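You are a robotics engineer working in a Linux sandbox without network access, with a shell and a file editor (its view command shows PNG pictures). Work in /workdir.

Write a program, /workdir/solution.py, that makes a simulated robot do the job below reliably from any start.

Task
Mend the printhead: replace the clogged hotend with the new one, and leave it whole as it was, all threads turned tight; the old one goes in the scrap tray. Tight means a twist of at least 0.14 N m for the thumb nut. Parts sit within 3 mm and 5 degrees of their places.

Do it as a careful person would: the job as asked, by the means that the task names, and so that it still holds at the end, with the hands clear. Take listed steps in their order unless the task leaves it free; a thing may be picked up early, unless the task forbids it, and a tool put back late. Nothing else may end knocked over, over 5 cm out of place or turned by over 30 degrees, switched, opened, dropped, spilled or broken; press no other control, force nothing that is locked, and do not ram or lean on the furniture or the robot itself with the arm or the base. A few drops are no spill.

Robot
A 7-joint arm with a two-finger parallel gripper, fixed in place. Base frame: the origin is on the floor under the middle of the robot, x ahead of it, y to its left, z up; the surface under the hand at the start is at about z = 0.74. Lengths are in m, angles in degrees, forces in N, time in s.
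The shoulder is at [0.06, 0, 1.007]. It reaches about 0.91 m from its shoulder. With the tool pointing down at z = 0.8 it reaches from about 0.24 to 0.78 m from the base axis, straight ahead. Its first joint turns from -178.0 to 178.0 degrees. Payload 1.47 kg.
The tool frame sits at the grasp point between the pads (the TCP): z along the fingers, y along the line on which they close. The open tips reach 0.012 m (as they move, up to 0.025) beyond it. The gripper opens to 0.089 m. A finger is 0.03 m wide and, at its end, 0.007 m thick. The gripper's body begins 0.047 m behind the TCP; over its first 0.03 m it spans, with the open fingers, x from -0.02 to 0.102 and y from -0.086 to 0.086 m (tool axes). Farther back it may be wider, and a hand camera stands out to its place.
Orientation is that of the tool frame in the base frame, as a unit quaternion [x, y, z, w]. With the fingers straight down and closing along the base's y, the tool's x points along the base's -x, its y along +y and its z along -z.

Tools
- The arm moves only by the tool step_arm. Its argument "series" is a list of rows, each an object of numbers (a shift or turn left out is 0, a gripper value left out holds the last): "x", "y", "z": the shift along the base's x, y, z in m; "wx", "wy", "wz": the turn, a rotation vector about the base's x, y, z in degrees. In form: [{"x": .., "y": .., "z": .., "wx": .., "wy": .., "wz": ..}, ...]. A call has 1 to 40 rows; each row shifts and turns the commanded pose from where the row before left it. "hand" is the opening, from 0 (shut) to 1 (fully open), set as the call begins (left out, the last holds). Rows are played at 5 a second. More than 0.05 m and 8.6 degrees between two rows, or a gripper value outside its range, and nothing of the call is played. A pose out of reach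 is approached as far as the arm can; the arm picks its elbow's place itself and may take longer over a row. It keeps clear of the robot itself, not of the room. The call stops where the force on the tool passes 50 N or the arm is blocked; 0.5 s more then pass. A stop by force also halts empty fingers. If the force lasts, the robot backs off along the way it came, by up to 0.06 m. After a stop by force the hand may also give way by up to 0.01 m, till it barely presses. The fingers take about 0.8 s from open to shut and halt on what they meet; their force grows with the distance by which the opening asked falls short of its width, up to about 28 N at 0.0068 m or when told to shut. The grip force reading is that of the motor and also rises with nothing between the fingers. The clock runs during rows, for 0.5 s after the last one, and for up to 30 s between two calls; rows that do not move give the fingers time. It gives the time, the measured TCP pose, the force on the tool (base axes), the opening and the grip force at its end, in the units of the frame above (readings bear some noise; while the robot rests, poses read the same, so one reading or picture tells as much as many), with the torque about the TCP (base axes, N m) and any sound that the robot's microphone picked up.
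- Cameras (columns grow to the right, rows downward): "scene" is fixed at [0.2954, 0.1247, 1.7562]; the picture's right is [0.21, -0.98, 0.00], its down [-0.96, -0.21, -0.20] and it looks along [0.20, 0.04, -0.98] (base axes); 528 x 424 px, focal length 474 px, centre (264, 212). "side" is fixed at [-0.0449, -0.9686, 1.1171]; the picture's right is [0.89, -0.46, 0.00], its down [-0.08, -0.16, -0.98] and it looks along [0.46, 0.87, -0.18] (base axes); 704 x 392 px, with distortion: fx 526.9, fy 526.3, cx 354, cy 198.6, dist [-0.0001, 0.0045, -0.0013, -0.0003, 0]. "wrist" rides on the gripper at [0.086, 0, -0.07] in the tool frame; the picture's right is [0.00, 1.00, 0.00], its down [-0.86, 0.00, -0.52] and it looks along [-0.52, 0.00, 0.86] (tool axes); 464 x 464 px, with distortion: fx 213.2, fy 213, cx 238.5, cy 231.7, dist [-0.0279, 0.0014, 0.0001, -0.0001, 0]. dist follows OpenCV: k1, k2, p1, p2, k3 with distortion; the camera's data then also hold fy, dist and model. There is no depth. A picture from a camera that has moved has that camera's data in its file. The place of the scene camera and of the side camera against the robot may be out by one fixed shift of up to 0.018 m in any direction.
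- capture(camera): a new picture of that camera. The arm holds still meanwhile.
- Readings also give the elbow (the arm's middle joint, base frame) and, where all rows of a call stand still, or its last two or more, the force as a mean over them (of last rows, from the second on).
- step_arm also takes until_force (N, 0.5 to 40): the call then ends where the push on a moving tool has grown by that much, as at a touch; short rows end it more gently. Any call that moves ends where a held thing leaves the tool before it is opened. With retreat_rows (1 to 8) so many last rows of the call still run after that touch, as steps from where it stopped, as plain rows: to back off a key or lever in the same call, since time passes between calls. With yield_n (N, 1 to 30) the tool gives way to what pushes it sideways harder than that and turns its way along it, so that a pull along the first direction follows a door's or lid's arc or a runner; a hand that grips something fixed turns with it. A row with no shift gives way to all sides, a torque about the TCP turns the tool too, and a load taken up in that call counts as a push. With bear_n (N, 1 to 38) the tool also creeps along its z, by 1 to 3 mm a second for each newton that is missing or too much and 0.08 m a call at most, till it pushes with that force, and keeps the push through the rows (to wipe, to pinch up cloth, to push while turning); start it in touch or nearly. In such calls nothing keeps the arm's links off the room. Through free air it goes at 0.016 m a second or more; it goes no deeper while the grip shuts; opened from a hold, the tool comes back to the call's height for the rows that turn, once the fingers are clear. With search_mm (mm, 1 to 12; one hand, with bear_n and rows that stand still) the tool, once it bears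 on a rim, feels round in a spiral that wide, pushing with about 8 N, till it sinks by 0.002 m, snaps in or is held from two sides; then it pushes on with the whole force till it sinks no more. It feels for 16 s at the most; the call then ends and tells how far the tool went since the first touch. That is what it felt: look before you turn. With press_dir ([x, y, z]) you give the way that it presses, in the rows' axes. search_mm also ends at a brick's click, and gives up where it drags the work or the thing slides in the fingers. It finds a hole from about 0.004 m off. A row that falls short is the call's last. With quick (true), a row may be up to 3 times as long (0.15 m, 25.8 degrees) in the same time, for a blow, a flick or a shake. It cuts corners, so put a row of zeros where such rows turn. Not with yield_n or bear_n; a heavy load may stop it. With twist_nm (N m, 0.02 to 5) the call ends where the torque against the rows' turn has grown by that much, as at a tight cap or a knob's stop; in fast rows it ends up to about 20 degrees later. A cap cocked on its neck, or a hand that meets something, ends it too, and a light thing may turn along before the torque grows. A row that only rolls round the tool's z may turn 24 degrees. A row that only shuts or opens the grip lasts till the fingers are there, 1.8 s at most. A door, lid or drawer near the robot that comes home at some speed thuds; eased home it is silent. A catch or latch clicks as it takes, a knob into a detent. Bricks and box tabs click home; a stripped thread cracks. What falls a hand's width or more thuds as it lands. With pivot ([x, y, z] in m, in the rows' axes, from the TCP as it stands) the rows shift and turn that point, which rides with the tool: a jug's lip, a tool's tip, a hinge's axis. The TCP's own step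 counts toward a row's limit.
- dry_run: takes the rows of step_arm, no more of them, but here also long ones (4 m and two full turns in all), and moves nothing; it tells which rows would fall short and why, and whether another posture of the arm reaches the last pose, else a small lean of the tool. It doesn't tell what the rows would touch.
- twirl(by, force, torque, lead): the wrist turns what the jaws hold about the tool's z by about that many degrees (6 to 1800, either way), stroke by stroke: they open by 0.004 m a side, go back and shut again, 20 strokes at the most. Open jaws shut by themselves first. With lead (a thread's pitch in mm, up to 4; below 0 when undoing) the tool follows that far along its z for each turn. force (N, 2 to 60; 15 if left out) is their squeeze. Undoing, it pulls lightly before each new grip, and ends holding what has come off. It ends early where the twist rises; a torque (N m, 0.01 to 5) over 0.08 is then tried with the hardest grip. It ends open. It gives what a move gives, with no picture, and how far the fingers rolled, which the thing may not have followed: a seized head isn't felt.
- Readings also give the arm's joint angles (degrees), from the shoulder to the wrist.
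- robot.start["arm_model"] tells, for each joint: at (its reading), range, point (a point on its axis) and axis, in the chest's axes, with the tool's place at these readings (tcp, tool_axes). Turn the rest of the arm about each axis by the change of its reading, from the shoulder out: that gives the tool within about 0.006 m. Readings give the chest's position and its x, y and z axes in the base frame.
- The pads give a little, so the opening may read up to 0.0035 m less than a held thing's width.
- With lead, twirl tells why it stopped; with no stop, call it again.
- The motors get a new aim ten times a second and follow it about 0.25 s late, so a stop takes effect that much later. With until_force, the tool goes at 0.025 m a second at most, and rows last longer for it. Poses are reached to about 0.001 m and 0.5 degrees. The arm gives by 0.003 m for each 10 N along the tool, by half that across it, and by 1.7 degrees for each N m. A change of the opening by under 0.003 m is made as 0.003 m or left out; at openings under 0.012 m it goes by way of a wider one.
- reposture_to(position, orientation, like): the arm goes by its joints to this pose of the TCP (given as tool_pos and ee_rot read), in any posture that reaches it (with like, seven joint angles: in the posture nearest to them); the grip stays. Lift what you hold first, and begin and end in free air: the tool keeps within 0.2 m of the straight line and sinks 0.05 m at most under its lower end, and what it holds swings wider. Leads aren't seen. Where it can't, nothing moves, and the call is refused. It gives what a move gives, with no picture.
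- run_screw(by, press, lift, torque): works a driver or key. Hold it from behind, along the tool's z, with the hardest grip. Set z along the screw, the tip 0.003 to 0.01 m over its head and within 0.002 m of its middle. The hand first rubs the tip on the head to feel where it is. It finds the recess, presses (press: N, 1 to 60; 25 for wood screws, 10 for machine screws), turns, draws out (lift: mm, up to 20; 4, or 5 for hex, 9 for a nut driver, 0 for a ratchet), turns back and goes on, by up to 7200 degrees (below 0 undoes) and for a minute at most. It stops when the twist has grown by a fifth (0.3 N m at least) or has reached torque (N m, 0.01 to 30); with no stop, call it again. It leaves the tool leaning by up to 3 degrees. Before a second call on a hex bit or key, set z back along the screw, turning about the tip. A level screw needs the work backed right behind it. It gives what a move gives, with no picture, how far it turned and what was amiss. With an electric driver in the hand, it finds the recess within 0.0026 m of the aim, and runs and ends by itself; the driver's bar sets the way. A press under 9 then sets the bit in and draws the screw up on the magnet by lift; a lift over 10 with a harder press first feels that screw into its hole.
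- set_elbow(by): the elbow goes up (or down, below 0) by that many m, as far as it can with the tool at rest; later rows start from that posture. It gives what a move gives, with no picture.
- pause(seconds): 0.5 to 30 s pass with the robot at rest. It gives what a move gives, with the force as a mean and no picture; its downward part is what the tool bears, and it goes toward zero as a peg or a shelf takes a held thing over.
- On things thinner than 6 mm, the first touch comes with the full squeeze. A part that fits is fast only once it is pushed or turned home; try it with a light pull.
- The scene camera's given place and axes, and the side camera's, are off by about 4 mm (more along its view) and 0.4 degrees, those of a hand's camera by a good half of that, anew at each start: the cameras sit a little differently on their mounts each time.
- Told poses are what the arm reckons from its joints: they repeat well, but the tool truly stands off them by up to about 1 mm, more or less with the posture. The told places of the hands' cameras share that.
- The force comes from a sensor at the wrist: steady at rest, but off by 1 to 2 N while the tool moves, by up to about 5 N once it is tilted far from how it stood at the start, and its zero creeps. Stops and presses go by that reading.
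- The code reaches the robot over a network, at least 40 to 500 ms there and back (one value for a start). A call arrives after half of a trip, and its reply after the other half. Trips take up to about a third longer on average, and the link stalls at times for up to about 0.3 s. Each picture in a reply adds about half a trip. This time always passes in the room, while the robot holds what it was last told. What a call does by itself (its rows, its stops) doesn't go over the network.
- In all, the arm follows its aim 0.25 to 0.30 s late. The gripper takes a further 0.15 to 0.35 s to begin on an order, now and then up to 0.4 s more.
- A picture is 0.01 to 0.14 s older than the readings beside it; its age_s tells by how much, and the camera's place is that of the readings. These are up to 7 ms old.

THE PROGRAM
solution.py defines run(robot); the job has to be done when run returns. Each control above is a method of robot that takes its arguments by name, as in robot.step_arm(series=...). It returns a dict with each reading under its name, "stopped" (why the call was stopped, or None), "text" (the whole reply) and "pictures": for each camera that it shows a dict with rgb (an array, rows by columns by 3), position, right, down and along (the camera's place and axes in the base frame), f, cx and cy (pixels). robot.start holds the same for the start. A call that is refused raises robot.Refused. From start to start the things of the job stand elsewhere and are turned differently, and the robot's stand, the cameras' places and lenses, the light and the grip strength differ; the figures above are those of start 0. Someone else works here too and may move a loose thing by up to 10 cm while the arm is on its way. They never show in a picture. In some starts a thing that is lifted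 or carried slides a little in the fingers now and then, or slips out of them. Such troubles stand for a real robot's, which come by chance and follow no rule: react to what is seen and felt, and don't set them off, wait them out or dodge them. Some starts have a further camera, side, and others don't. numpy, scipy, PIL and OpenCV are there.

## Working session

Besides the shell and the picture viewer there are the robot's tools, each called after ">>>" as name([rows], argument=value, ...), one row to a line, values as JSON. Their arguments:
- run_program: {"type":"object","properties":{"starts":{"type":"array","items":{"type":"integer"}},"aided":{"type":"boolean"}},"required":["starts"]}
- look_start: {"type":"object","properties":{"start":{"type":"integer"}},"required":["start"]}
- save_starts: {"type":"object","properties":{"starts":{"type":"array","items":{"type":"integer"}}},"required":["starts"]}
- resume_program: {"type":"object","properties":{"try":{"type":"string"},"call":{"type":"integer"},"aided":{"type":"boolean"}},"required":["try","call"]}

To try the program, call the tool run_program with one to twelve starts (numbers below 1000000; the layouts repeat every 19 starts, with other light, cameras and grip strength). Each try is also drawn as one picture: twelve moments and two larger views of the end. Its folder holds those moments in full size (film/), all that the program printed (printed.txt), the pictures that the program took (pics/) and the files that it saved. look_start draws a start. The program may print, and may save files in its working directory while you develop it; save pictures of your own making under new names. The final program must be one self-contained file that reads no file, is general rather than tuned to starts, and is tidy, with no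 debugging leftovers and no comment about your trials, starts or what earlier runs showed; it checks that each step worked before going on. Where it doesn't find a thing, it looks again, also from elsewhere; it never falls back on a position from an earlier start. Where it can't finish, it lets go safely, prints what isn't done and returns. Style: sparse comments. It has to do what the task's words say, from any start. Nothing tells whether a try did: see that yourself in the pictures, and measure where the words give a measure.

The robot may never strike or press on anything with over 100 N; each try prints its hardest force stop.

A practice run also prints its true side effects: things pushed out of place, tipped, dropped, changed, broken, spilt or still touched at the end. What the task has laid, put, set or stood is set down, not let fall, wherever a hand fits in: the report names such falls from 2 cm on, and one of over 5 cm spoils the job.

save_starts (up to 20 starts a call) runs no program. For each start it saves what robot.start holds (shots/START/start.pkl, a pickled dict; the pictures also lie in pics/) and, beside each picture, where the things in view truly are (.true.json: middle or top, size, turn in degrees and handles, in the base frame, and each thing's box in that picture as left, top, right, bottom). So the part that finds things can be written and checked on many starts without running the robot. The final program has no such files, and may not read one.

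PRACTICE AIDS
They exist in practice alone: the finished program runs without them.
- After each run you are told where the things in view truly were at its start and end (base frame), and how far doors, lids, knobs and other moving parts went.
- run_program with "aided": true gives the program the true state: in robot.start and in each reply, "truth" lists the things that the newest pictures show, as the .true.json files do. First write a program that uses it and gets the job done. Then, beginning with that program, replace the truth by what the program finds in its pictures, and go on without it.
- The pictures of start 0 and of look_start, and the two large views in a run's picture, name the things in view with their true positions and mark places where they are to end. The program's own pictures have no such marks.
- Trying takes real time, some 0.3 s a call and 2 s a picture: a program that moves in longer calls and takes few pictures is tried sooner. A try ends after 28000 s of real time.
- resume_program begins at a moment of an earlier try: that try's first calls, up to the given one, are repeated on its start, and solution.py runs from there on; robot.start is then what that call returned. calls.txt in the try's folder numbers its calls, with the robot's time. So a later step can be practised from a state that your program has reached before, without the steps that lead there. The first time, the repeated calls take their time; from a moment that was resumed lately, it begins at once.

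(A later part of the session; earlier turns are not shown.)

```bash
cd /workdir/dev && wc -l *.py && cat p1_vision.py
```

```text
    8 build.py
    6 ed.py
   16 geo1.py
   59 geo2.py
   44 lib.py
   19 mont.py
  495 p1_vision.py
  118 p2_arm.py
  533 p3_job.py
   26 shim.py
   22 t.py
   49 tools.py
   20 vis0.py
 1415 total
"""Mend the printhead: take off cover, nut and bar, swap the hotend, and put it all back."""
import itertools

import cv2
import numpy as np
from scipy.spatial.transform import Rotation

MM = 0.001
X, Y, Z = np.eye(3)


class Trouble(Exception):
    """The job cannot go on."""


class Mishap(Trouble):
    """A step failed in a way that a fresh look and another try may mend."""


# ---------------------------------------------------------------- geometry

def spin(axis, degrees):
    T = np.eye(4)
    T[:3, :3] = cv2.Rodrigues(np.radians(degrees) * np.asarray(axis, float))[0]
    return T


def pose(p=(0, 0, 0), yaw=0.0):
    T = spin(Z, yaw)
    T[:3, 3] = p
    return T


DOWN = spin(Y, 180)


def raised(T, by):
    return pose((0, 0, by)) @ T


def nudged(T, step):
    """T shifted by step[:3] and turned about its own origin by step[3:] (radians), in outer axes."""
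    N = T.copy()
    N[:3, :3] = cv2.Rodrigues(np.asarray(step[3:6], float))[0] @ T[:3, :3]
    N[:3, 3] += step[:3]
    return N


def inverse(T):
    return np.linalg.inv(T)


def carry(T, points):
    return np.asarray(points, float) @ T[:3, :3].T + T[:3, 3]


def yaw_of(T):
    return np.degrees(np.arctan2(T[1, 0], T[0, 0]))


def tilt_of(T):
    return np.degrees(np.arccos(np.clip(T[2, 2], -1, 1)))


def wrap(degrees):
    return (degrees + 180) % 360 - 180


def turn_between(A, B):
    return np.degrees(Rotation.from_matrix(B[:3, :3] @ A[:3, :3].T).as_rotvec())


def angle(A, B):
    return np.linalg.norm(turn_between(A, B))


def gap(A, B):
    return np.linalg.norm(A[:3, 3] - B[:3, 3])


def rectangle(x0, x1, y0, y1):
    return np.array([[x0, y0], [x1, y0], [x1, y1], [x0, y1]], float)


def circle(x, y, r, n=16):
    a = np.arange(n) * 2 * np.pi / n
    return np.stack([x + r * np.cos(a), y + r * np.sin(a)], 1)


def clearance(moving, fixed):
    """A lower bound of the distance between two lists of (model, pose), by separating axes."""
    def solids(things):
        return (np.concatenate([carry(T, m.boxes.mean(1)) for m, T in things]),
                np.concatenate([np.tile(T[:3, :3].T, (len(m.boxes), 1, 1)) for m, T in things]),
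                np.concatenate([m.boxes[:, 1] - m.boxes[:, 0] for m, _ in things]) / 2)

    a, b = solids(moving), solids(fixed)
    i, j = np.indices((len(a[0]), len(b[0]))).reshape(2, -1)
    crossed = np.cross(a[1][i][:, :, None], b[1][j][:, None]).reshape(-1, 9, 3)
    axes = np.concatenate([a[1][i], b[1][j], crossed], 1)
    size = np.linalg.norm(axes, axis=2)
    apart = np.abs(axes @ (a[0][i] - b[0][j])[:, :, None])
    for (_, frames, halves), k in ((a, i), (b, j)):
        apart -= np.abs(axes @ frames[k].transpose(0, 2, 1)) @ halves[k][:, :, None]
    return np.where(size > 0.01, apart[..., 0] / np.maximum(size, 0.01), -1).max(1).min()


# ---------------------------------------------------------------- models (mm)

class Model:
    """Boxes that a thing fills, and points on its edges with the tone seen inside each.

    `blob` is what a search looks for first: a tone, the place of a patch of it and the patch's size."""

    def __init__(self, *boxes, blob=None):
        self.boxes = MM * np.array(boxes, float).reshape(-1, 3, 2).transpose(0, 2, 1)
        self.blob = blob
        self.point, self.along, self.out, self.face_a, self.face_b = (np.zeros((0, 3)) for _ in range(5))
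        self.tone = np.zeros(0, 'U6')
        self.crease, self.fine = np.zeros(0, bool), np.zeros(0, bool)

    def edge(self, a, b, out, face_a, face_b, tone, crease=False, fine=False, inset=1.0, step=2.0):
        a, b = np.asarray(a, float), np.asarray(b, float)
        length = np.linalg.norm(b - a)
        along = (b - a) / length
        n = max(1, int(round((length - 2 * inset) / step)))
        s = inset + (np.arange(n) + 0.5) * (length - 2 * inset) / n
        self.point = np.concatenate([self.point, MM * (a + s[:, None] * along)])
        each = dict(along=along, out=out, face_a=face_a, face_b=face_b, tone=tone, crease=crease, fine=fine)
        for name, value in each.items():
            setattr(self, name, np.concatenate([getattr(self, name), [value] * n]))

    @staticmethod
    def sides(outline):
        for a, b in zip(outline, np.roll(outline, -1, 0)):
            yield a, b, np.array([b[1] - a[1], a[0] - b[0], 0]) / np.linalg.norm(b - a)

    def mark(self, outline, z, tone, **options):
        for a, b, out in self.sides(outline):
            self.edge([*a, z], [*b, z], out, Z, Z, tone, **options)

    def prism(self, outline, z0, z1, tone, **options):
        sides = list(self.sides(outline))
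        for (a, b, out), (_, _, following) in zip(sides, sides[1:] + sides[:1]):
            self.edge([*a, z1], [*b, z1], out + Z, out, Z, tone, **options)
            self.edge([*a, z0], [*b, z0], out - Z, out, -Z, tone, **options)
            if z1 - z0 > 2 * options.get('inset', 1) + 3:
                self.edge([*b, z0], [*b, z1], out + following, out, following, tone, **options)

    def corners(self):
        pick = np.array(list(itertools.product((0, 1), repeat=3)))
        return self.boxes[:, pick, [0, 1, 2]].reshape(-1, 3)

    def lowest(self, T):
        return carry(T, self.corners())[:, 2].min()


def head_model():
    """Origin on the table under the hotend's seat; x to the nozzle, y to the threaded stud."""
    lugs = [(*sorted((i * x0, i * x1)), *sorted((j * y0, j * y1)), 30, 36)
            for x0, x1, y0, y1 in ((13.5, 16.2, 5.6, 10.4), (7.6, 13.3, 11.5, 15.3), (14.3, 20.1, 33.1, 37.1))
            for i in (-1, 1) for j in (-1, 1)]
    m = Model((-124, 76, -62.5, 62.5, 0, 4), (-84, 36, -42, 42, 4, 30), (-96, 48, -30, 30, 4, 30),
              (-90, 42, -36, 36, 4, 30), (-101, -74, -47, 47, 4, 12), (26, 53, -47, 47, 4, 12),
              (-120, -96, -7, 7, 8, 23), (-91, -49, -13, 29, 30, 40),
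              (-4.5, 4.5, 21.5, 30.5, 30, 46), (-3, 3, 23, 29, 46, 62),
              (-4.5, 4.5, -30.5, -21.5, 30, 46), (-3, 3, -29, -23, 46, 58), *lugs,
              blob=('dark', (-70, 8, 40), 10))
    m.prism(rectangle(-124, 76, -62.5, 62.5), 0.8, 4, 'dark', inset=9, step=5)
    body = np.array([[-84, -42], [36, -42], [48, -30], [48, 30], [36, 42], [-84, 42], [-96, 30], [-96, -30]], float)
    for a, b, out in m.sides(body):
        m.edge([*a, 30], [*b, 30], out + Z, out, Z, 'light', inset=2, step=3)
    for x, out in ((-39.8, -X), (-34, X)):
        m.edge([x, -39, 30.8], [x, 39, 30.8], out, Z, Z, 'teal')
    m.mark(circle(-69.9, 8, 17.3, 32), 40, 'dark', inset=0, step=4)
    m.mark(circle(-69.9, 8, 5.2, 12), 41.6, 'light', inset=0, step=4)
    return m


def cover_model():
    m = Model((-23, 23, -40, 40, -21.7, 21.7), blob=('grey', (0, 0, 10), 22))
    m.prism(rectangle(-22.8, 22.8, -39.8, 39.8), -21.7, 21.6, 'any', step=3)
    for s in (-1, 1):
        m.edge([15.8 * s, -20, 22.4], [15.8 * s, 20, 22.4], s * X, Z, Z, 'dark', step=1.5)
        for x in 6.65 * np.arange(-1.5, 2) + 1.3 * s:
            for z, cap in ((23.2, Z), (22.4, -Z)):
                m.edge([x, -20, z], [x, 20, z], s * X + cap, s * X, cap, 'light', fine=True, step=4)
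        for x in 6.65 * np.arange(-2, 3):
            m.edge([x - 1, 21.8 * s, 22.4], [x + 1, 21.8 * s, 22.4], s * Y, Z, Z, 'dark', inset=0, step=0.5)
    for a, b, out in m.sides(rectangle(-23.1, 23.1, -40.1, 40.1)):
        for z, way in ((13.5, -Z), (17.5, Z)):
            m.edge([*a, z], [*b, z], way, out, out, 'teal', fine=True, inset=3, step=5)
    return m


def nut_model():
    m = Model((-10, 10, -7, 7, -7, 7), (-7, 7, -10, 10, -7, 7), blob=('dark', (0, 0, 0), 7))
    m.prism(circle(0, 0, 10, 24), -7, 7, 'dark', inset=0, step=1.5)
    return m


def bar_model():
    m = Model((-7, 7, -34, 34, -4, 4), blob=('red', (0, 0, 2), 15))
    m.prism(rectangle(-7, 7, -34, 34), -4, 4, 'red', crease=True, inset=3, step=1.5)
    for y in (-26, 26):
        m.mark(circle(0, y, 3.4, 12), 4, 'dark', fine=True, inset=0)
    return m


def hotend_model():
    """Origin in the middle of the heatsink; x to the nozzle."""
    m = Model((-13, 13, -11, 11, -8, 8), (17, 29, -9, 9, -8, 6.5), (29, 35.4, -3, 3, -3, 3),
              blob=('blue', (0, 0, 0), 9))
    m.prism(rectangle(-12.9, 12.9, -10.8, 10.8), -7.8, 8.2, 'blue', step=1.5)
    m.mark(rectangle(17.1, 28.7, -8.8, 8.8), 6.5, 'any', step=1.0)
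    return m


def tray_model():
    m = Model((-65, 65, -50, 50, 0, 4), (-65, -59, -50, 50, 4, 22), (59, 65, -50, 50, 4, 22),
              (-65, 65, -50, -44, 4, 22), (-65, 65, 44, 50, 4, 22), blob=('red', (0, 0, 12), 35))
    m.prism(rectangle(-65, 65, -50, 50), 1, 22, 'red', inset=10, step=4)
    return m


def tip_reach(width):
    """How far the fingertips stand beyond the TCP at this opening."""
    return MM * np.interp(width / MM, [0, 20, 30, 46, 60, 70, 89], [24.5, 25.3, 25, 23.5, 21, 18.8, 12.3])


def hand_model(width, whole=True):
    """The hand in the tool frame; if not whole, only what its own camera sees of it."""
    half, tip = width / 2 / MM, tip_reach(width) / MM
    links = ((15, 0, 7, 53, 0), (11, 0, 13, 45, 11), (19, 0, 17, 55, 40), (19, 0, 31, 70, 48), (14, 0, 46, 80, 59))
    fingers = [(-x, x, *sorted((s * (half + y0), s * (half + y1))), tip - back, tip - front)
               for x, y0, y1, back, front in links for s in (-1, 1)]
    body = [(-25, 102, -86, 86, -77, -47), (-50, 112, -90, 90, -260, -77)] if whole else [(-40, 34, -70, 70, -200, -47)]
    return Model(*fingers, *body)


HEAD, COVER, NUT, BAR, HOTEND, TRAY = head_model(), cover_model(), nut_model(), bar_model(), hotend_model(), tray_model()
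TABLE = Model((-2000, 2000, -2000, 2000, -100, 0))


# ---------------------------------------------------------------- pictures

class Picture:
    """A camera picture; `hand` lists the (model, pose) of the fingers that hide part of it."""

    def __init__(self, data, hand=(), mount=np.eye(4)):
        self.rgb = cv2.GaussianBlur(data['rgb'].astype(np.float32), (0, 0), 0.6)
        self.told = np.eye(4)
        self.told[:3] = np.column_stack([data['right'], data['down'], data['along'], data['position']])
        self.camera = self.told @ mount
        self.lens = np.array([[data['f'], 0, data['cx'] - 0.5], [0, data.get('fy', data['f']), data['cy'] - 0.5], [0, 0, 1]])
        self.dist = np.array(data.get('dist', np.zeros(5)), float)
        self.hand = hand
        r, g, b = (np.log(self.rgb[..., i] + 12) for i in range(3))
        light = np.log(self.rgb.mean(2) + 12)
        self.tones = dict(light=light, dark=-light, grey=-np.abs(r - b), red=r - g, blue=1.6 * (b - g), teal=g - r)
        h, w = light.shape
        coarse = np.stack(np.meshgrid(np.arange(2, w, 4), np.arange(2, h, 4)), -1)
        free = ~self.hidden(self.camera[:3, 3] + self.rays(coarse), hand, 2 * MM)
        self.free = cv2.resize(free.reshape(coarse.shape[:2]).astype(np.float32), (w, h))

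    def project(self, points, camera=None):
        p = carry(inverse(self.camera if camera is None else camera), points)
        depth = np.maximum(p[..., 2], 1e-3)
        x, y = p[..., 0] / depth, p[..., 1] / depth
        r2 = np.minimum(x * x + y * y, 4)
        k1, k2, p1, p2, k3 = self.dist
        radial = 1 + r2 * (k1 + r2 * (k2 + r2 * k3))
        u = x * radial + 2 * p1 * x * y + p2 * (r2 + 2 * x * x)
        v = y * radial + p1 * (r2 + 2 * y * y) + 2 * p2 * x * y
        return np.clip(np.stack([u, v], -1) * self.lens.diagonal()[:2] + self.lens[:2, 2], -5000, 5000)

    def rays(self, pixels):
        flat = cv2.undistortPoints(np.asarray(pixels, float).reshape(-1, 1, 2), self.lens, self.dist).reshape(-1, 2)
        return np.column_stack([flat, np.ones(len(flat))]) @ self.camera[:3, :3].T

    def inside(self, pixels, margin=0):
        h, w = self.free.shape
        return np.all((pixels >= margin) & (pixels <= np.array([w, h]) - 1 - margin), -1)

    def shows(self, pixels):
        return self.inside(pixels, 1) & (sample(self.free, pixels) > 0.9)

    def hidden(self, points, things, grow):
        """Which points lie behind a box of the things, the boxes grown by that much."""
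        hit = np.zeros(len(points), bool)
        for model, T in things:
            back = inverse(T)
            start = carry(back, points)
            ray = carry(back, self.camera[:3, 3]) - start
            ray[np.abs(ray) < 1e-9] = 1e-9
            for low, high in model.boxes:
                a, b = (low - grow - start) / ray, (high + grow - start) / ray
                near, far = np.minimum(a, b).max(1), np.maximum(a, b).min(1)
                hit |= (near < far) & (far > 0) & (near < 1)
        return hit

    def from_above(self, points, others=()):
        """The pixels of a grid of points, and which of them are in sight."""
        pixels = self.project(points)
        seen = self.shows(pixels)
        seen[seen] = ~self.hidden(points[seen], others, 2 * MM)
        return pixels, seen

    def colour(self, points):
        return np.median(sample(self.rgb, self.project(points)[None])[0], 0) + 12


def sample(image, pixels):
    pixels = pixels.astype(np.float32)
    return cv2.remap(image, pixels[..., 0], pixels[..., 1], cv2.INTER_LINEAR, borderMode=cv2.BORDER_REPLICATE)


def grid(xs, ys, z):
    x, y = np.meshgrid(xs, ys)
    return np.stack([x, y, np.full_like(x, z)], -1)


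# ---------------------------------------------------------------- fitting models to edges

def find_edges(picture, model, T, reach, others=()):
    """For each visible edge point of the model at T: where the picture shows that edge, within reach pixels."""
    points = carry(T, model.point)
    eye = carry(inverse(T), picture.camera[:3, 3]) - model.point
    eye /= np.linalg.norm(eye, axis=1, keepdims=True)
    a, b = (eye * model.face_a).sum(1), (eye * model.face_b).sum(1)
    flat = (model.face_a == model.face_b).all(1)
    outline = (a > 0) != (b > 0)
    crease = (np.minimum(a, b) > 0.25) & model.crease
    use = np.flatnonzero((outline | crease | (flat & (a > 0.25))) & picture.inside(picture.project(points), 4))
    lifted = points[use] + 1.5 * MM * eye[use] @ T[:3, :3].T
    use = use[~(picture.hidden(lifted, [(model, T)], -0.3 * MM)
                | picture.hidden(points[use], picture.hand, 0.8 * MM)
                | picture.hidden(lifted, others, 0.3 * MM))]
    if len(use) == 0:
        return use, np.zeros((0, 2)), np.zeros((0, 2)), np.zeros(0), np.zeros(0)
    at = picture.project(points[use])
    along = picture.project(carry(T, model.point[use] + MM * model.along[use])) - at
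    along /= np.linalg.norm(along, axis=1, keepdims=True) + 1e-9
    normal = along[:, ::-1] * [1, -1]
    out = picture.project(carry(T, model.point[use] + MM * model.out[use])) - at
    normal *= np.sign((normal * out).sum(1))[:, None]

    s = np.arange(-reach - 2, reach + 2.01, 0.5)
    line = at[:, None] + s[None, :, None] * normal[:, None]
    lines = [line + k * along[:, None] for k in (-1.3, 0, 1.3)]
    colour = sum(sample(picture.rgb, q) for q in lines) / 3
    slope = np.linalg.norm(colour[:, 5:-3] - colour[:, 3:-5], axis=2)
    logs = np.log(colour + 12)
    contrast = np.abs(logs[:, 1:-7] - logs[:, 7:-1]).max(2)
    tone = np.where(crease[use], 'any', model.tone[use])
    for name in set(tone) - {'any'}:
        rows = tone == name
        profile = sum(sample(picture.tones[name], q[rows]) for q in lines) / 3
        contrast[rows] = profile[:, 1:-7] - profile[:, 7:-1]
    gate = np.clip((contrast - 0.03) / 0.15, 0, 1)
    s = s[4:-4]
    best = np.argmax(np.sqrt(slope) * gate * np.exp(-0.5 * (s / reach) ** 2), 1)
    rows = np.arange(len(use))
    for _ in range(3):
        best = np.clip(best, 1, len(s) - 2)
        best += np.argmax(slope[rows[:, None], best[:, None] + [-1, 0, 1]], 1) - 1
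    peaked = (best > 0) & (best < len(s) - 1)
    best = np.clip(best, 1, len(s) - 2)
    left, mid, right = (slope[rows, best + k] for k in (-1, 0, 1))
    offset = s[best] + 0.5 * np.clip(0.5 * (right - left) / np.maximum(2 * mid - left - right, 1e-6), -0.5, 0.5)
    return use, at + offset[:, None] * normal, normal, offset, gate[rows, best] * peaked


def fit(pictures, model, state, spread, others=(), reaches=(6, 4, 3, 2, 2)):
    """Edge fit over a vector of unknowns q with the prior widths `spread`.

    state(q) gives the model's pose and the camera's mount (None: as it is).
    Returns q and the share of edge points that the pictures bear out."""
    spread = np.append(np.maximum(spread, 1e-6), 0.3)
    q = np.zeros(len(spread))

    def measure(reach):
        T, mount = state(q)
        for picture in pictures:
            picture.camera = picture.camera if mount is None else picture.told @ mount
        return [find_edges(picture, model, T, reach, others) for picture in pictures]

    def errors(values, found):
        T, mount = state(values)
        return np.concatenate([
            ((p.project(carry(T, model.point[use]), None if mount is None else p.told @ mount) - at) * normal).sum(1)
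            + values[-1] * (model.tone[use] == model.tone[0])
            for p, (use, at, normal, _, _) in zip(pictures, found)])

    for reach in reaches:
        found = measure(reach)
        trust = np.concatenate([f[4] for f in found])
        if trust.sum() < 8:
            return q, 0.0
        error = errors(q, found)
        slopes = np.stack([errors(q + 1e-5 * d, found) - error for d in np.eye(len(q))], 1) / 1e-5
        step = np.zeros(len(q))
        for scale in (reach / 2, reach / 3, reach / 4, reach / 4):
            weighted = slopes.T * trust / (1 + ((error + slopes @ step) / scale) ** 2)
            step = -np.linalg.solve(weighted @ slopes + np.diag(spread ** -2), weighted @ error + q / spread ** 2)
        q = q + step
    support = np.concatenate([f[4] * np.exp(-0.5 * (f[3] / 0.8) ** 2) for f in measure(2)])
    return q, support.sum() / max(len(support), 20)


def fit_pose(pictures, model, T, shift, turn, others=(), axes=np.eye(3), **options):
    """The model's pose near T; shift (mm) and turn (degrees) are the prior widths along the given axes."""
    def state(q):
        return nudged(T, np.concatenate([axes @ q[:3], axes @ q[3:6]])), None

    spread = np.concatenate([MM * np.array(shift, float), np.radians(turn)])
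    q, support = fit(pictures, model, state, spread, others, **options)
    return state(q)[0], support


# ---------------------------------------------------------------- searching pictures

def glance(picture, model, poses, depth):
    """How well the tones just inside and outside the model's bold edges suit each of the poses."""
    pick = np.flatnonzero(~model.fine)
    pick = pick[::max(1, len(pick) // 150)]
    point, out, tone = model.point[pick], model.out[pick], model.tone[pick]
    R, t = poses[:, :3, :3], poses[:, None, :3, 3]
    eye = (picture.camera[:3, 3] - t) @ R - point
    a, b = ((eye * face[pick]).sum(2) > 0 for face in (model.face_a, model.face_b))
    facing = (a != b) | (a & (model.face_a == model.face_b).all(1)[pick])
    inner, outer = (picture.project((point + s * depth * out) @ R.transpose(0, 2, 1) + t) for s in (-1, 1))
    contrast = np.abs(np.log(sample(picture.rgb, inner) + 12) - np.log(sample(picture.rgb, outer) + 12)).max(2) - 0.1
    for name in set(tone) - {'any'}:
        own = tone == name
        contrast[:, own] = sample(picture.tones[name], inner[:, own]) - sample(picture.tones[name], outer[:, own])
    seen = facing & picture.shows(inner) & picture.shows(outer)
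    return (np.clip(contrast / 0.35, -1, 1) * seen).sum(1) / (0.7 * seen.sum(1) + 0.3 * facing.sum(1) + 1)


def blobs(picture, tone, size, z, others, count):
    """Places at height z where a patch of that tone and size stands out most."""
    step = float(np.clip(size / 3, 3 * MM, 8 * MM))
    points = grid(np.arange(-0.2, 0.95, step), np.arange(-0.9, 0.9, step), z)
    pixels, seen = picture.from_above(points, others)
    weight = seen.astype(np.float32)
    image = sample(picture.tones[tone], pixels) * weight
    centre, around = (cv2.GaussianBlur(image, (0, 0), s) / (cv2.GaussianBlur(weight, (0, 0), s) + 1e-4)
                      for s in (size / step, 2 * size / step))
    response = (centre - around) * weight
    peaks = (response == cv2.dilate(response, np.ones((5, 5)))) & (response > 0.03)
    return points[peaks][np.argsort(-response[peaks])[:count]]


def find(picture, model, level, others=(), lying=np.eye(4), count=8):
    """Poses in which the model, lying so on a surface at that level, suits the picture; best first, with scores."""
    tone, anchor, size = model.blob
    rest = raised(lying, level - model.lowest(lying))
    anchor = carry(rest, MM * np.array(anchor))
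    radius = np.linalg.norm(carry(rest, model.point)[:, :2] - anchor[:2], axis=1).max()
    depth = max(2.5 * MM, radius / 35, size * MM / 6)
    yaws = np.linspace(0, 360, int(5 * radius / depth), endpoint=False)
    turns = np.array([pose(yaw=yaw) @ pose(-anchor) @ rest for yaw in yaws])
    spread = np.arange(-2, 3) * depth * (1 if size > 10 else 0.6)
    shifts = np.array([pose((x, y, 0)) for x in spread for y in spread])
    found = []
    for centre in blobs(picture, tone, size * MM, anchor[2], others, count):
        poses = (pose(centre) @ shifts[:, None] @ turns).reshape(-1, 4, 4)
        scores = glance(picture, model, poses, depth)
        if scores.max() > 0.25:
            T, support = fit_pose([picture], model, poses[scores.argmax()], (6, 6, 1), (0, 0, 8), others)
            found.append(((support + glance(picture, model, T[None], depth)[0]) / 2, T))
    return sorted(found, key=lambda f: -f[0])


def find_leaflet(pictures, head, white):
    """The leaning sheet behind the printhead as (model, pose), from the line on which it stands; or None."""
    step = 4 * MM
    points = carry(head, grid(np.arange(-0.6, 0.6, step), np.arange(0.06, 0.6, step), 0))
    paper = np.zeros(points.shape[:2], bool)
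    for picture in pictures:
        pixels, seen = picture.from_above(points, [(HEAD, head), (COVER, head @ pose((0, 0, 0.054)))])
        logs = np.log((sample(picture.rgb, pixels) + 12) / white)
        paper |= seen & (np.ptp(logs, axis=2) < 0.2) & (logs.mean(2) > -0.35)
    _, labels, stats, _ = cv2.connectedComponentsWithStats(paper.astype(np.uint8))
    areas = stats[1:, cv2.CC_STAT_AREA] * step ** 2
    if len(areas) == 0 or areas.max() < 0.01:
        return None
    local = carry(inverse(head), points[labels == 1 + areas.argmax()])[:, :2].astype(np.float32)
    hull = cv2.approxPolyDP(cv2.convexHull(local), 1.5 * step, True)[:, 0].astype(float)
    a, b, _ = max(Model.sides(hull), key=lambda s: np.linalg.norm(s[1] - s[0]) * max(0, -s[2][1]) ** 4)
    length = np.linalg.norm(b - a) / MM
    half = max(length / 2, 420 - length / 2) + 10
    foot = head @ pose((*(a + b) / 2, 0), np.degrees(np.arctan2(*(b - a)[::-1])))
    return Model((-half, half, 0, 330, -40, 0)), foot @ spin(X, 57)
```

```bash
cd /workdir/dev && cat p2_arm.py shim.py build.py ed.py lg.sh mont.py tools.py
```

```text
# ---------------------------------------------------------------- the arm

FULL_OPENING = 0.089
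STILL = [{'x': 0.0}]


class Arm:
    def __init__(self, robot):
        self.robot = robot
        self.read(robot.start)
        self.mount = np.eye(4)
        self.opening = FULL_OPENING
        model = robot.start['arm_model']
        joints, axis = np.array(model['point']), np.array(model['axis'][6])
        self.shoulder = joints[1] + robot.start['chest position']
        self.span = np.linalg.norm(joints[3] - joints[1]) + np.linalg.norm(joints[5] - joints[3])
        hand = model['tcp'] - joints[5]
        self.hand_length, self.wrist_offset = abs(hand @ axis), np.linalg.norm(np.cross(hand, axis))

    def read(self, reply):
        self.tool = pose(reply['tool_pos'])
        self.tool[:3, :3] = Rotation.from_quat(reply['ee_rot']).as_matrix()
        self.width = reply['grip_width']
        self.force = np.array(reply.get('mean force', reply['force']))
        self.roll = reply['joint angles'][6]
        self.text = reply['text']
        log('      ', reply['t'], np.round(self.tool[:3, 3] * 1e3, 1), f'yaw {yaw_of(self.tool @ DOWN):.1f} lean {tilt_of(self.tool @ DOWN):.1f}', 'F', self.force, 'w', self.width, 'j7', self.roll, reply['stopped'] or '', [l for l in self.text.split('\n') if l.startswith('heard')] or '') #DBG
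        remember(self, reply) #DBG
        return reply['stopped']

    def heading(self, point):
        return np.degrees(np.arctan2(*(point[:2] - self.shoulder[:2])[::-1]))

    def twist(self, T):
        """About the angle of the last joint at this tool pose."""
        return wrap(self.heading(T[:3, 3]) - yaw_of(T @ DOWN) + 180)

    def slack(self, T):
        """How far this tool pose lies within the arm's reach."""
        d = T[:3, 3] - self.hand_length * T[:3, 2] - self.shoulder
        along = d @ T[:3, 2]
        return self.span - np.hypot(np.sqrt(d @ d - along ** 2) - self.wrist_offset, along)

    def reaches(self, T):
        return self.slack(T) > 0.008 and abs(self.twist(T)) < 160 and np.hypot(*T[:2, 3]) > 0.26

    def upright(self, point, twist=0.0):
        return pose(point, self.heading(point) + 180 - twist) @ DOWN

    def line(self, A, B, step, degrees=7.5):
        """Poses from A to B, turning the way round that the last joint allows."""
        start = self.twist(A)
        if abs(start) > 120 and angle(A, self.tool) < 30:
            start = self.roll + wrap(start - self.roll)
        yaw = wrap(self.heading(B[:3, 3]) - self.heading(A[:3, 3])) + start - self.twist(B)
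        if angle(A, B) < 10:
            yaw = 0.0
        rest = turn_between(A, spin(Z, -yaw) @ B)
        n = int(np.ceil(max(gap(A, B) / step, (abs(yaw) + np.linalg.norm(rest)) / degrees, 1e-6)))
        poses = [spin(Z, s * yaw) @ spin(rest, s) @ A for s in np.arange(1, n + 1) / n]
        for k, T in enumerate(poses, 1):
            T[:3, 3] = A[:3, 3] + (B - A)[:3, 3] * k / n
        return poses

    def play(self, rows, **options):
        log('    play', len(rows), options) #DBG
        for first in range(0, len(rows), 40):
            stopped = self.read(self.robot.step_arm(series=rows[first:first + 40], **options))
            if stopped:
                return stopped

    def move(self, *targets, step=0.04, turn=True, rest=0, **options):
        """Along straight lines through the targets; gives the reason if it was stopped."""
        poses = [self.tool]
        for target in targets:
            poses += self.line(poses[-1], target, step)
        rows = [dict(zip(('x', 'y', 'z', 'wx', 'wy', 'wz'), map(float, [*(B - A)[:3, 3], *(turn_between(A, B) * turn)])))
                for A, B in zip(poses, poses[1:])]
        return self.play(rows + STILL * rest, **options)

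    def settle(self, target):
        """Work off what a move left of its error."""
        for _ in range(4):
            turn = angle(self.tool, target) > 0.4
            if gap(self.tool, target) < 0.3 * MM and not turn:
                break
            if self.move(target, step=0.005, turn=turn):
                raise Mishap('the hand met something')

    def feel(self, by, force, step=0.002):
        """A straight move that ends at a touch; tells whether it was stopped."""
        return bool(self.move(pose(by) @ self.tool, step=step, turn=False, until_force=force))

    def set_opening(self, width):
        self.opening = float(np.clip(width, 0, FULL_OPENING))
        self.play(STILL * 3, hand=self.opening / FULL_OPENING)

    def unfold(self):
        """Into a posture with the elbow up and the last joint in the middle of its range."""
        heading = float(np.clip(self.heading(self.tool[:3, 3]), -40, 40))
        point = carry(pose(self.shoulder, heading), (0.33, 0, 0))
        point[2] = self.tool[2, 3]
        home = Rotation.from_matrix(self.upright(point)[:3, :3]).as_quat()
        try:
            self.read(self.robot.reposture_to(position=point.tolist(), orientation=home.tolist(),
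                                              like=[heading, -10, 0, 120, 0, 70, 0]))
        except self.robot.Refused:
            self.move(self.upright(point))

    def picture(self, camera='wrist'):
        reply = self.robot.capture(camera=camera)
        data = reply['pictures'][camera]
        remember(self, reply, camera) #DBG
        if camera != 'wrist':
            return Picture(data)
        return Picture(data, [(hand_model(self.width, whole=False), self.tool)], self.mount)


import pickle as _pickle
_LOG = dict(calls=0, truth=[], events=[])
_F = open('log.txt', 'w')
_print = print
def log(*a): _print(*a, file=_F, flush=True)
def print(*a): _print(*a); log('PRINT', *a)
def remember(arm, reply, camera=None):
    if 'arm_model' not in reply: _LOG['calls'] += 1
    if 'truth' in reply: _LOG['truth'] = reply['truth']
    if camera:
        log('    picture', camera, _LOG['calls'])
        _LOG['events'].append(dict(call=_LOG['calls'], tool=arm.tool, width=arm.width, mount=arm.mount, truth=_LOG['truth']))
        _pickle.dump(_LOG['events'], open('events.pkl', 'wb'))
def true_pose(part):
    name = {'cover': 'head cover'}.get(part.name, part.name)
    for t in _LOG['truth']:
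        if t['name'] == name and 'centre' in t: return t
def true_hold(job):
    part = job.holding; t = true_pose(part)
    _LOG['events'][-1].update(part=part.name, held=job.held)
    _pickle.dump(_LOG['events'], open('events.pkl', 'wb'))
    if t:
        c = carry(job.arm.tool @ job.held, (0.0112, 0, 0) if part.model is HOTEND else (0, 0, 0))
        log('    TRUE hold', np.round((t['centre'] - c) @ job.arm.tool[:3, :3] * 1e3, 1), 'tilt', t['tilt'], 'dyaw', round(wrap(t['yaw'] - yaw_of(job.arm.tool @ job.held))))
import sys,re
src=''.join(open(f'/workdir/dev/{n}.py').read() for n in ('p1_vision','p2_arm','p3_job'))
if len(sys.argv)>1 and sys.argv[1]=='final':
    src=''.join(l for l in src.splitlines(True) if '#DBG' not in l)
else:
    src+=open('/workdir/dev/shim.py').read()
open('/workdir/solution.py','w').write(src)
compile(src,'s','exec')
def ed(f,*pairs):
    p=f'/workdir/dev/{f}.py'; s=open(p).read()
    for a,b in zip(pairs[::2],pairs[1::2]):
        assert s.count(a)==1,(s.count(a),a)
        s=s.replace(a,b)
    open(p,'w').write(s)
#!/bin/bash
# lg.sh RUN [all]
d=$(ls -d /workdir/runs/$1 /workdir/runs/$1_* 2>/dev/null | head -1); f=$d/log.txt; [ -f $f ] || f=$d/printed.txt
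if [ "$2" = all ]; then cat $f; else grep -v "^    play" $f | grep -v "^       .* j7 [-0-9.]*  $"; fi | sed 's/np.float[0-9]*(\([-0-9.e]*\))/\1/g; s/  */ /g; s/\(\.[0-9][0-9][0-9]\)[0-9]*/\1/g; s/\.0,/,/g; s/: the force on the tool changed by as much.*/ TOUCH/; s/; the commanded pose.*//' | cut -c1-200 | awk '/^ picture/{p=$2 $3; next}{ if(p!=""){print "@" p $0; p=""} else print}'
import sys,glob
from PIL import Image, ImageDraw
def mont(files,out,cols=2,scale=2,crop=None):
    ims=[Image.open(f).convert('RGB') for f in files]
    if crop: ims=[i.crop(crop) for i in ims]
    ims=[i.resize((int(i.width*scale),int(i.height*scale)),Image.BICUBIC) for i in ims]
    w=max(i.width for i in ims);h=max(i.height for i in ims)
    W=Image.new('RGB',(w*min(cols,len(ims)),h*((len(ims)+cols-1)//cols)))
    for k,i in enumerate(ims):
        ImageDraw.Draw(i).text((3,3),files[k].split('/')[-1],fill=(255,255,0))
        W.paste(i,((k%cols)*w,(k//cols)*h))
    W.save(out)
if __name__=='__main__':
    run=sys.argv[1]; ids=sys.argv[2].split(','); cols=int(sys.argv[3]); sc=float(sys.argv[4])
    crop=tuple(map(int,sys.argv[5].split(','))) if len(sys.argv)>5 else None
    d=glob.glob(f'/workdir/runs/{run}*')[0]
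    allp=sorted(glob.glob(d+'/pics/*_wrist.png'))
    fs=allp if ids==['all'] else [allp[int(i)] for i in ids]
    mont(fs,'/workdir/pics/v.png',cols,sc,crop)
import json,glob,sys
from PIL import Image
import numpy as np, cv2
CAM_IN_TOOL=None
def rawpic(f):
    j=json.load(open(f.replace('.png','.json'))); j['rgb']=np.array(Image.open(f).convert('RGB')); return j
def tool_of(j):
    C=np.eye(4); C[:3]=np.column_stack([j['right'],j['down'],j['along'],j['position']])
    M=np.eye(4); M[:3]=np.column_stack([[0,1,0],[-0.8563,0,-0.5165],[-0.5165,0,0.8563],[0.0857,0.0007,-0.0699]])
    return C@np.linalg.inv(M)
def draw(S,pic,items,scale=3,crop=None,boxes=False):
    im=cv2.resize(np.clip(255*(pic.rgb/255)**0.75,0,255).astype(np.uint8),None,fx=scale,fy=scale,interpolation=cv2.INTER_CUBIC)
    f=lambda p:tuple(int(round(v)) for v in (p+0.5)*scale-0.5)
    allp=[]
    for model,T,others in items:
        use,at,n,off,g=S.find_edges(pic,model,T,2,others)
        pr=pic.project(S.carry(T,model.point[use])); allp.append(pr)
        for p,o,gg in zip(pr,off,g): cv2.circle(im,f(p),1,(0,255,0) if gg>0.5 and abs(o)<0.8 else (255,0,255),-1)
    if boxes:
        for m,T in pic.blockers:
            c=pic.project(S.carry(T,m.corners())).reshape(-1,8,2)
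            for b in c[:-1]:
                for i in range(8):
                    for k in (1,2,4):
                        if not i&k: cv2.line(im,f(b[i]),f(b[i|k]),(255,255,0),1)
    if crop=='auto':
        c=np.concatenate(allp).mean(0) if len(np.concatenate(allp)) else np.array([232,232]); h=400/scale/2
        x0=int(np.clip(c[0]-h,0,pic.rgb.shape[1]-2*h)*scale); y0=int(np.clip(c[1]-h,0,pic.rgb.shape[0]-2*h)*scale); return im[y0:y0+400,x0:x0+400]
    if crop: im=im[int(crop[1]*scale):int(crop[3]*scale),int(crop[0]*scale):int(crop[2]*scale)]
    return im
def sheet(ims,cols,out='/workdir/pics/v.png'):
    h=max(i.shape[0] for i in ims); w=max(i.shape[1] for i in ims)
    W=np.zeros((h*((len(ims)+cols-1)//cols),w*min(cols,len(ims)),3),np.uint8)
    for k,i in enumerate(ims): W[(k//cols)*h:(k//cols)*h+i.shape[0],(k%cols)*w:(k%cols)*w+i.shape[1]]=i
    Image.fromarray(W).save(out)
def ortho(S,pic,T,z,x0,x1,y0,y1,ppm=6,grid=10,gamma=0.7):
    xs=np.arange(x0,x1,1/ppm); ys=np.arange(y1,y0,-1/ppm)
    G=np.stack(list(np.meshgrid(xs,ys))+[np.full((len(ys),len(xs)),z)],-1)*1e-3
    px=pic.project(S.carry(T,G)).astype(np.float32)
    im=cv2.remap(pic.rgb,px[...,0],px[...,1],cv2.INTER_CUBIC)
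    im=np.clip(255*(np.clip(im,0,255)/255)**gamma,0,255).astype(np.uint8).copy()
    if grid:
        ov=im.copy()
        for x in range(int(np.ceil(x0/grid))*grid,int(x1),grid):
            cv2.line(ov,(int(round((x-x0)*ppm)),0),(int(round((x-x0)*ppm)),im.shape[0]),(255,255,0),1); cv2.putText(im,str(x),(int((x-x0)*ppm)+2,10),0,0.35,(255,0,0));cv2.putText(ov,str(x),(int((x-x0)*ppm)+2,10),0,0.35,(255,0,0))
        for y in range(int(np.ceil(y0/grid))*grid,int(y1),grid):
            cv2.line(ov,(0,int(round((y1-y)*ppm))),(im.shape[1],int(round((y1-y)*ppm))),(255,255,0),1); cv2.putText(im,str(y),(2,int((y1-y)*ppm)-2),0,0.35,(255,0,0));cv2.putText(ov,str(y),(2,int((y1-y)*ppm)-2),0,0.35,(255,0,0))
        im=cv2.addWeighted(im,0.7,ov,0.3,0)
    return im
```

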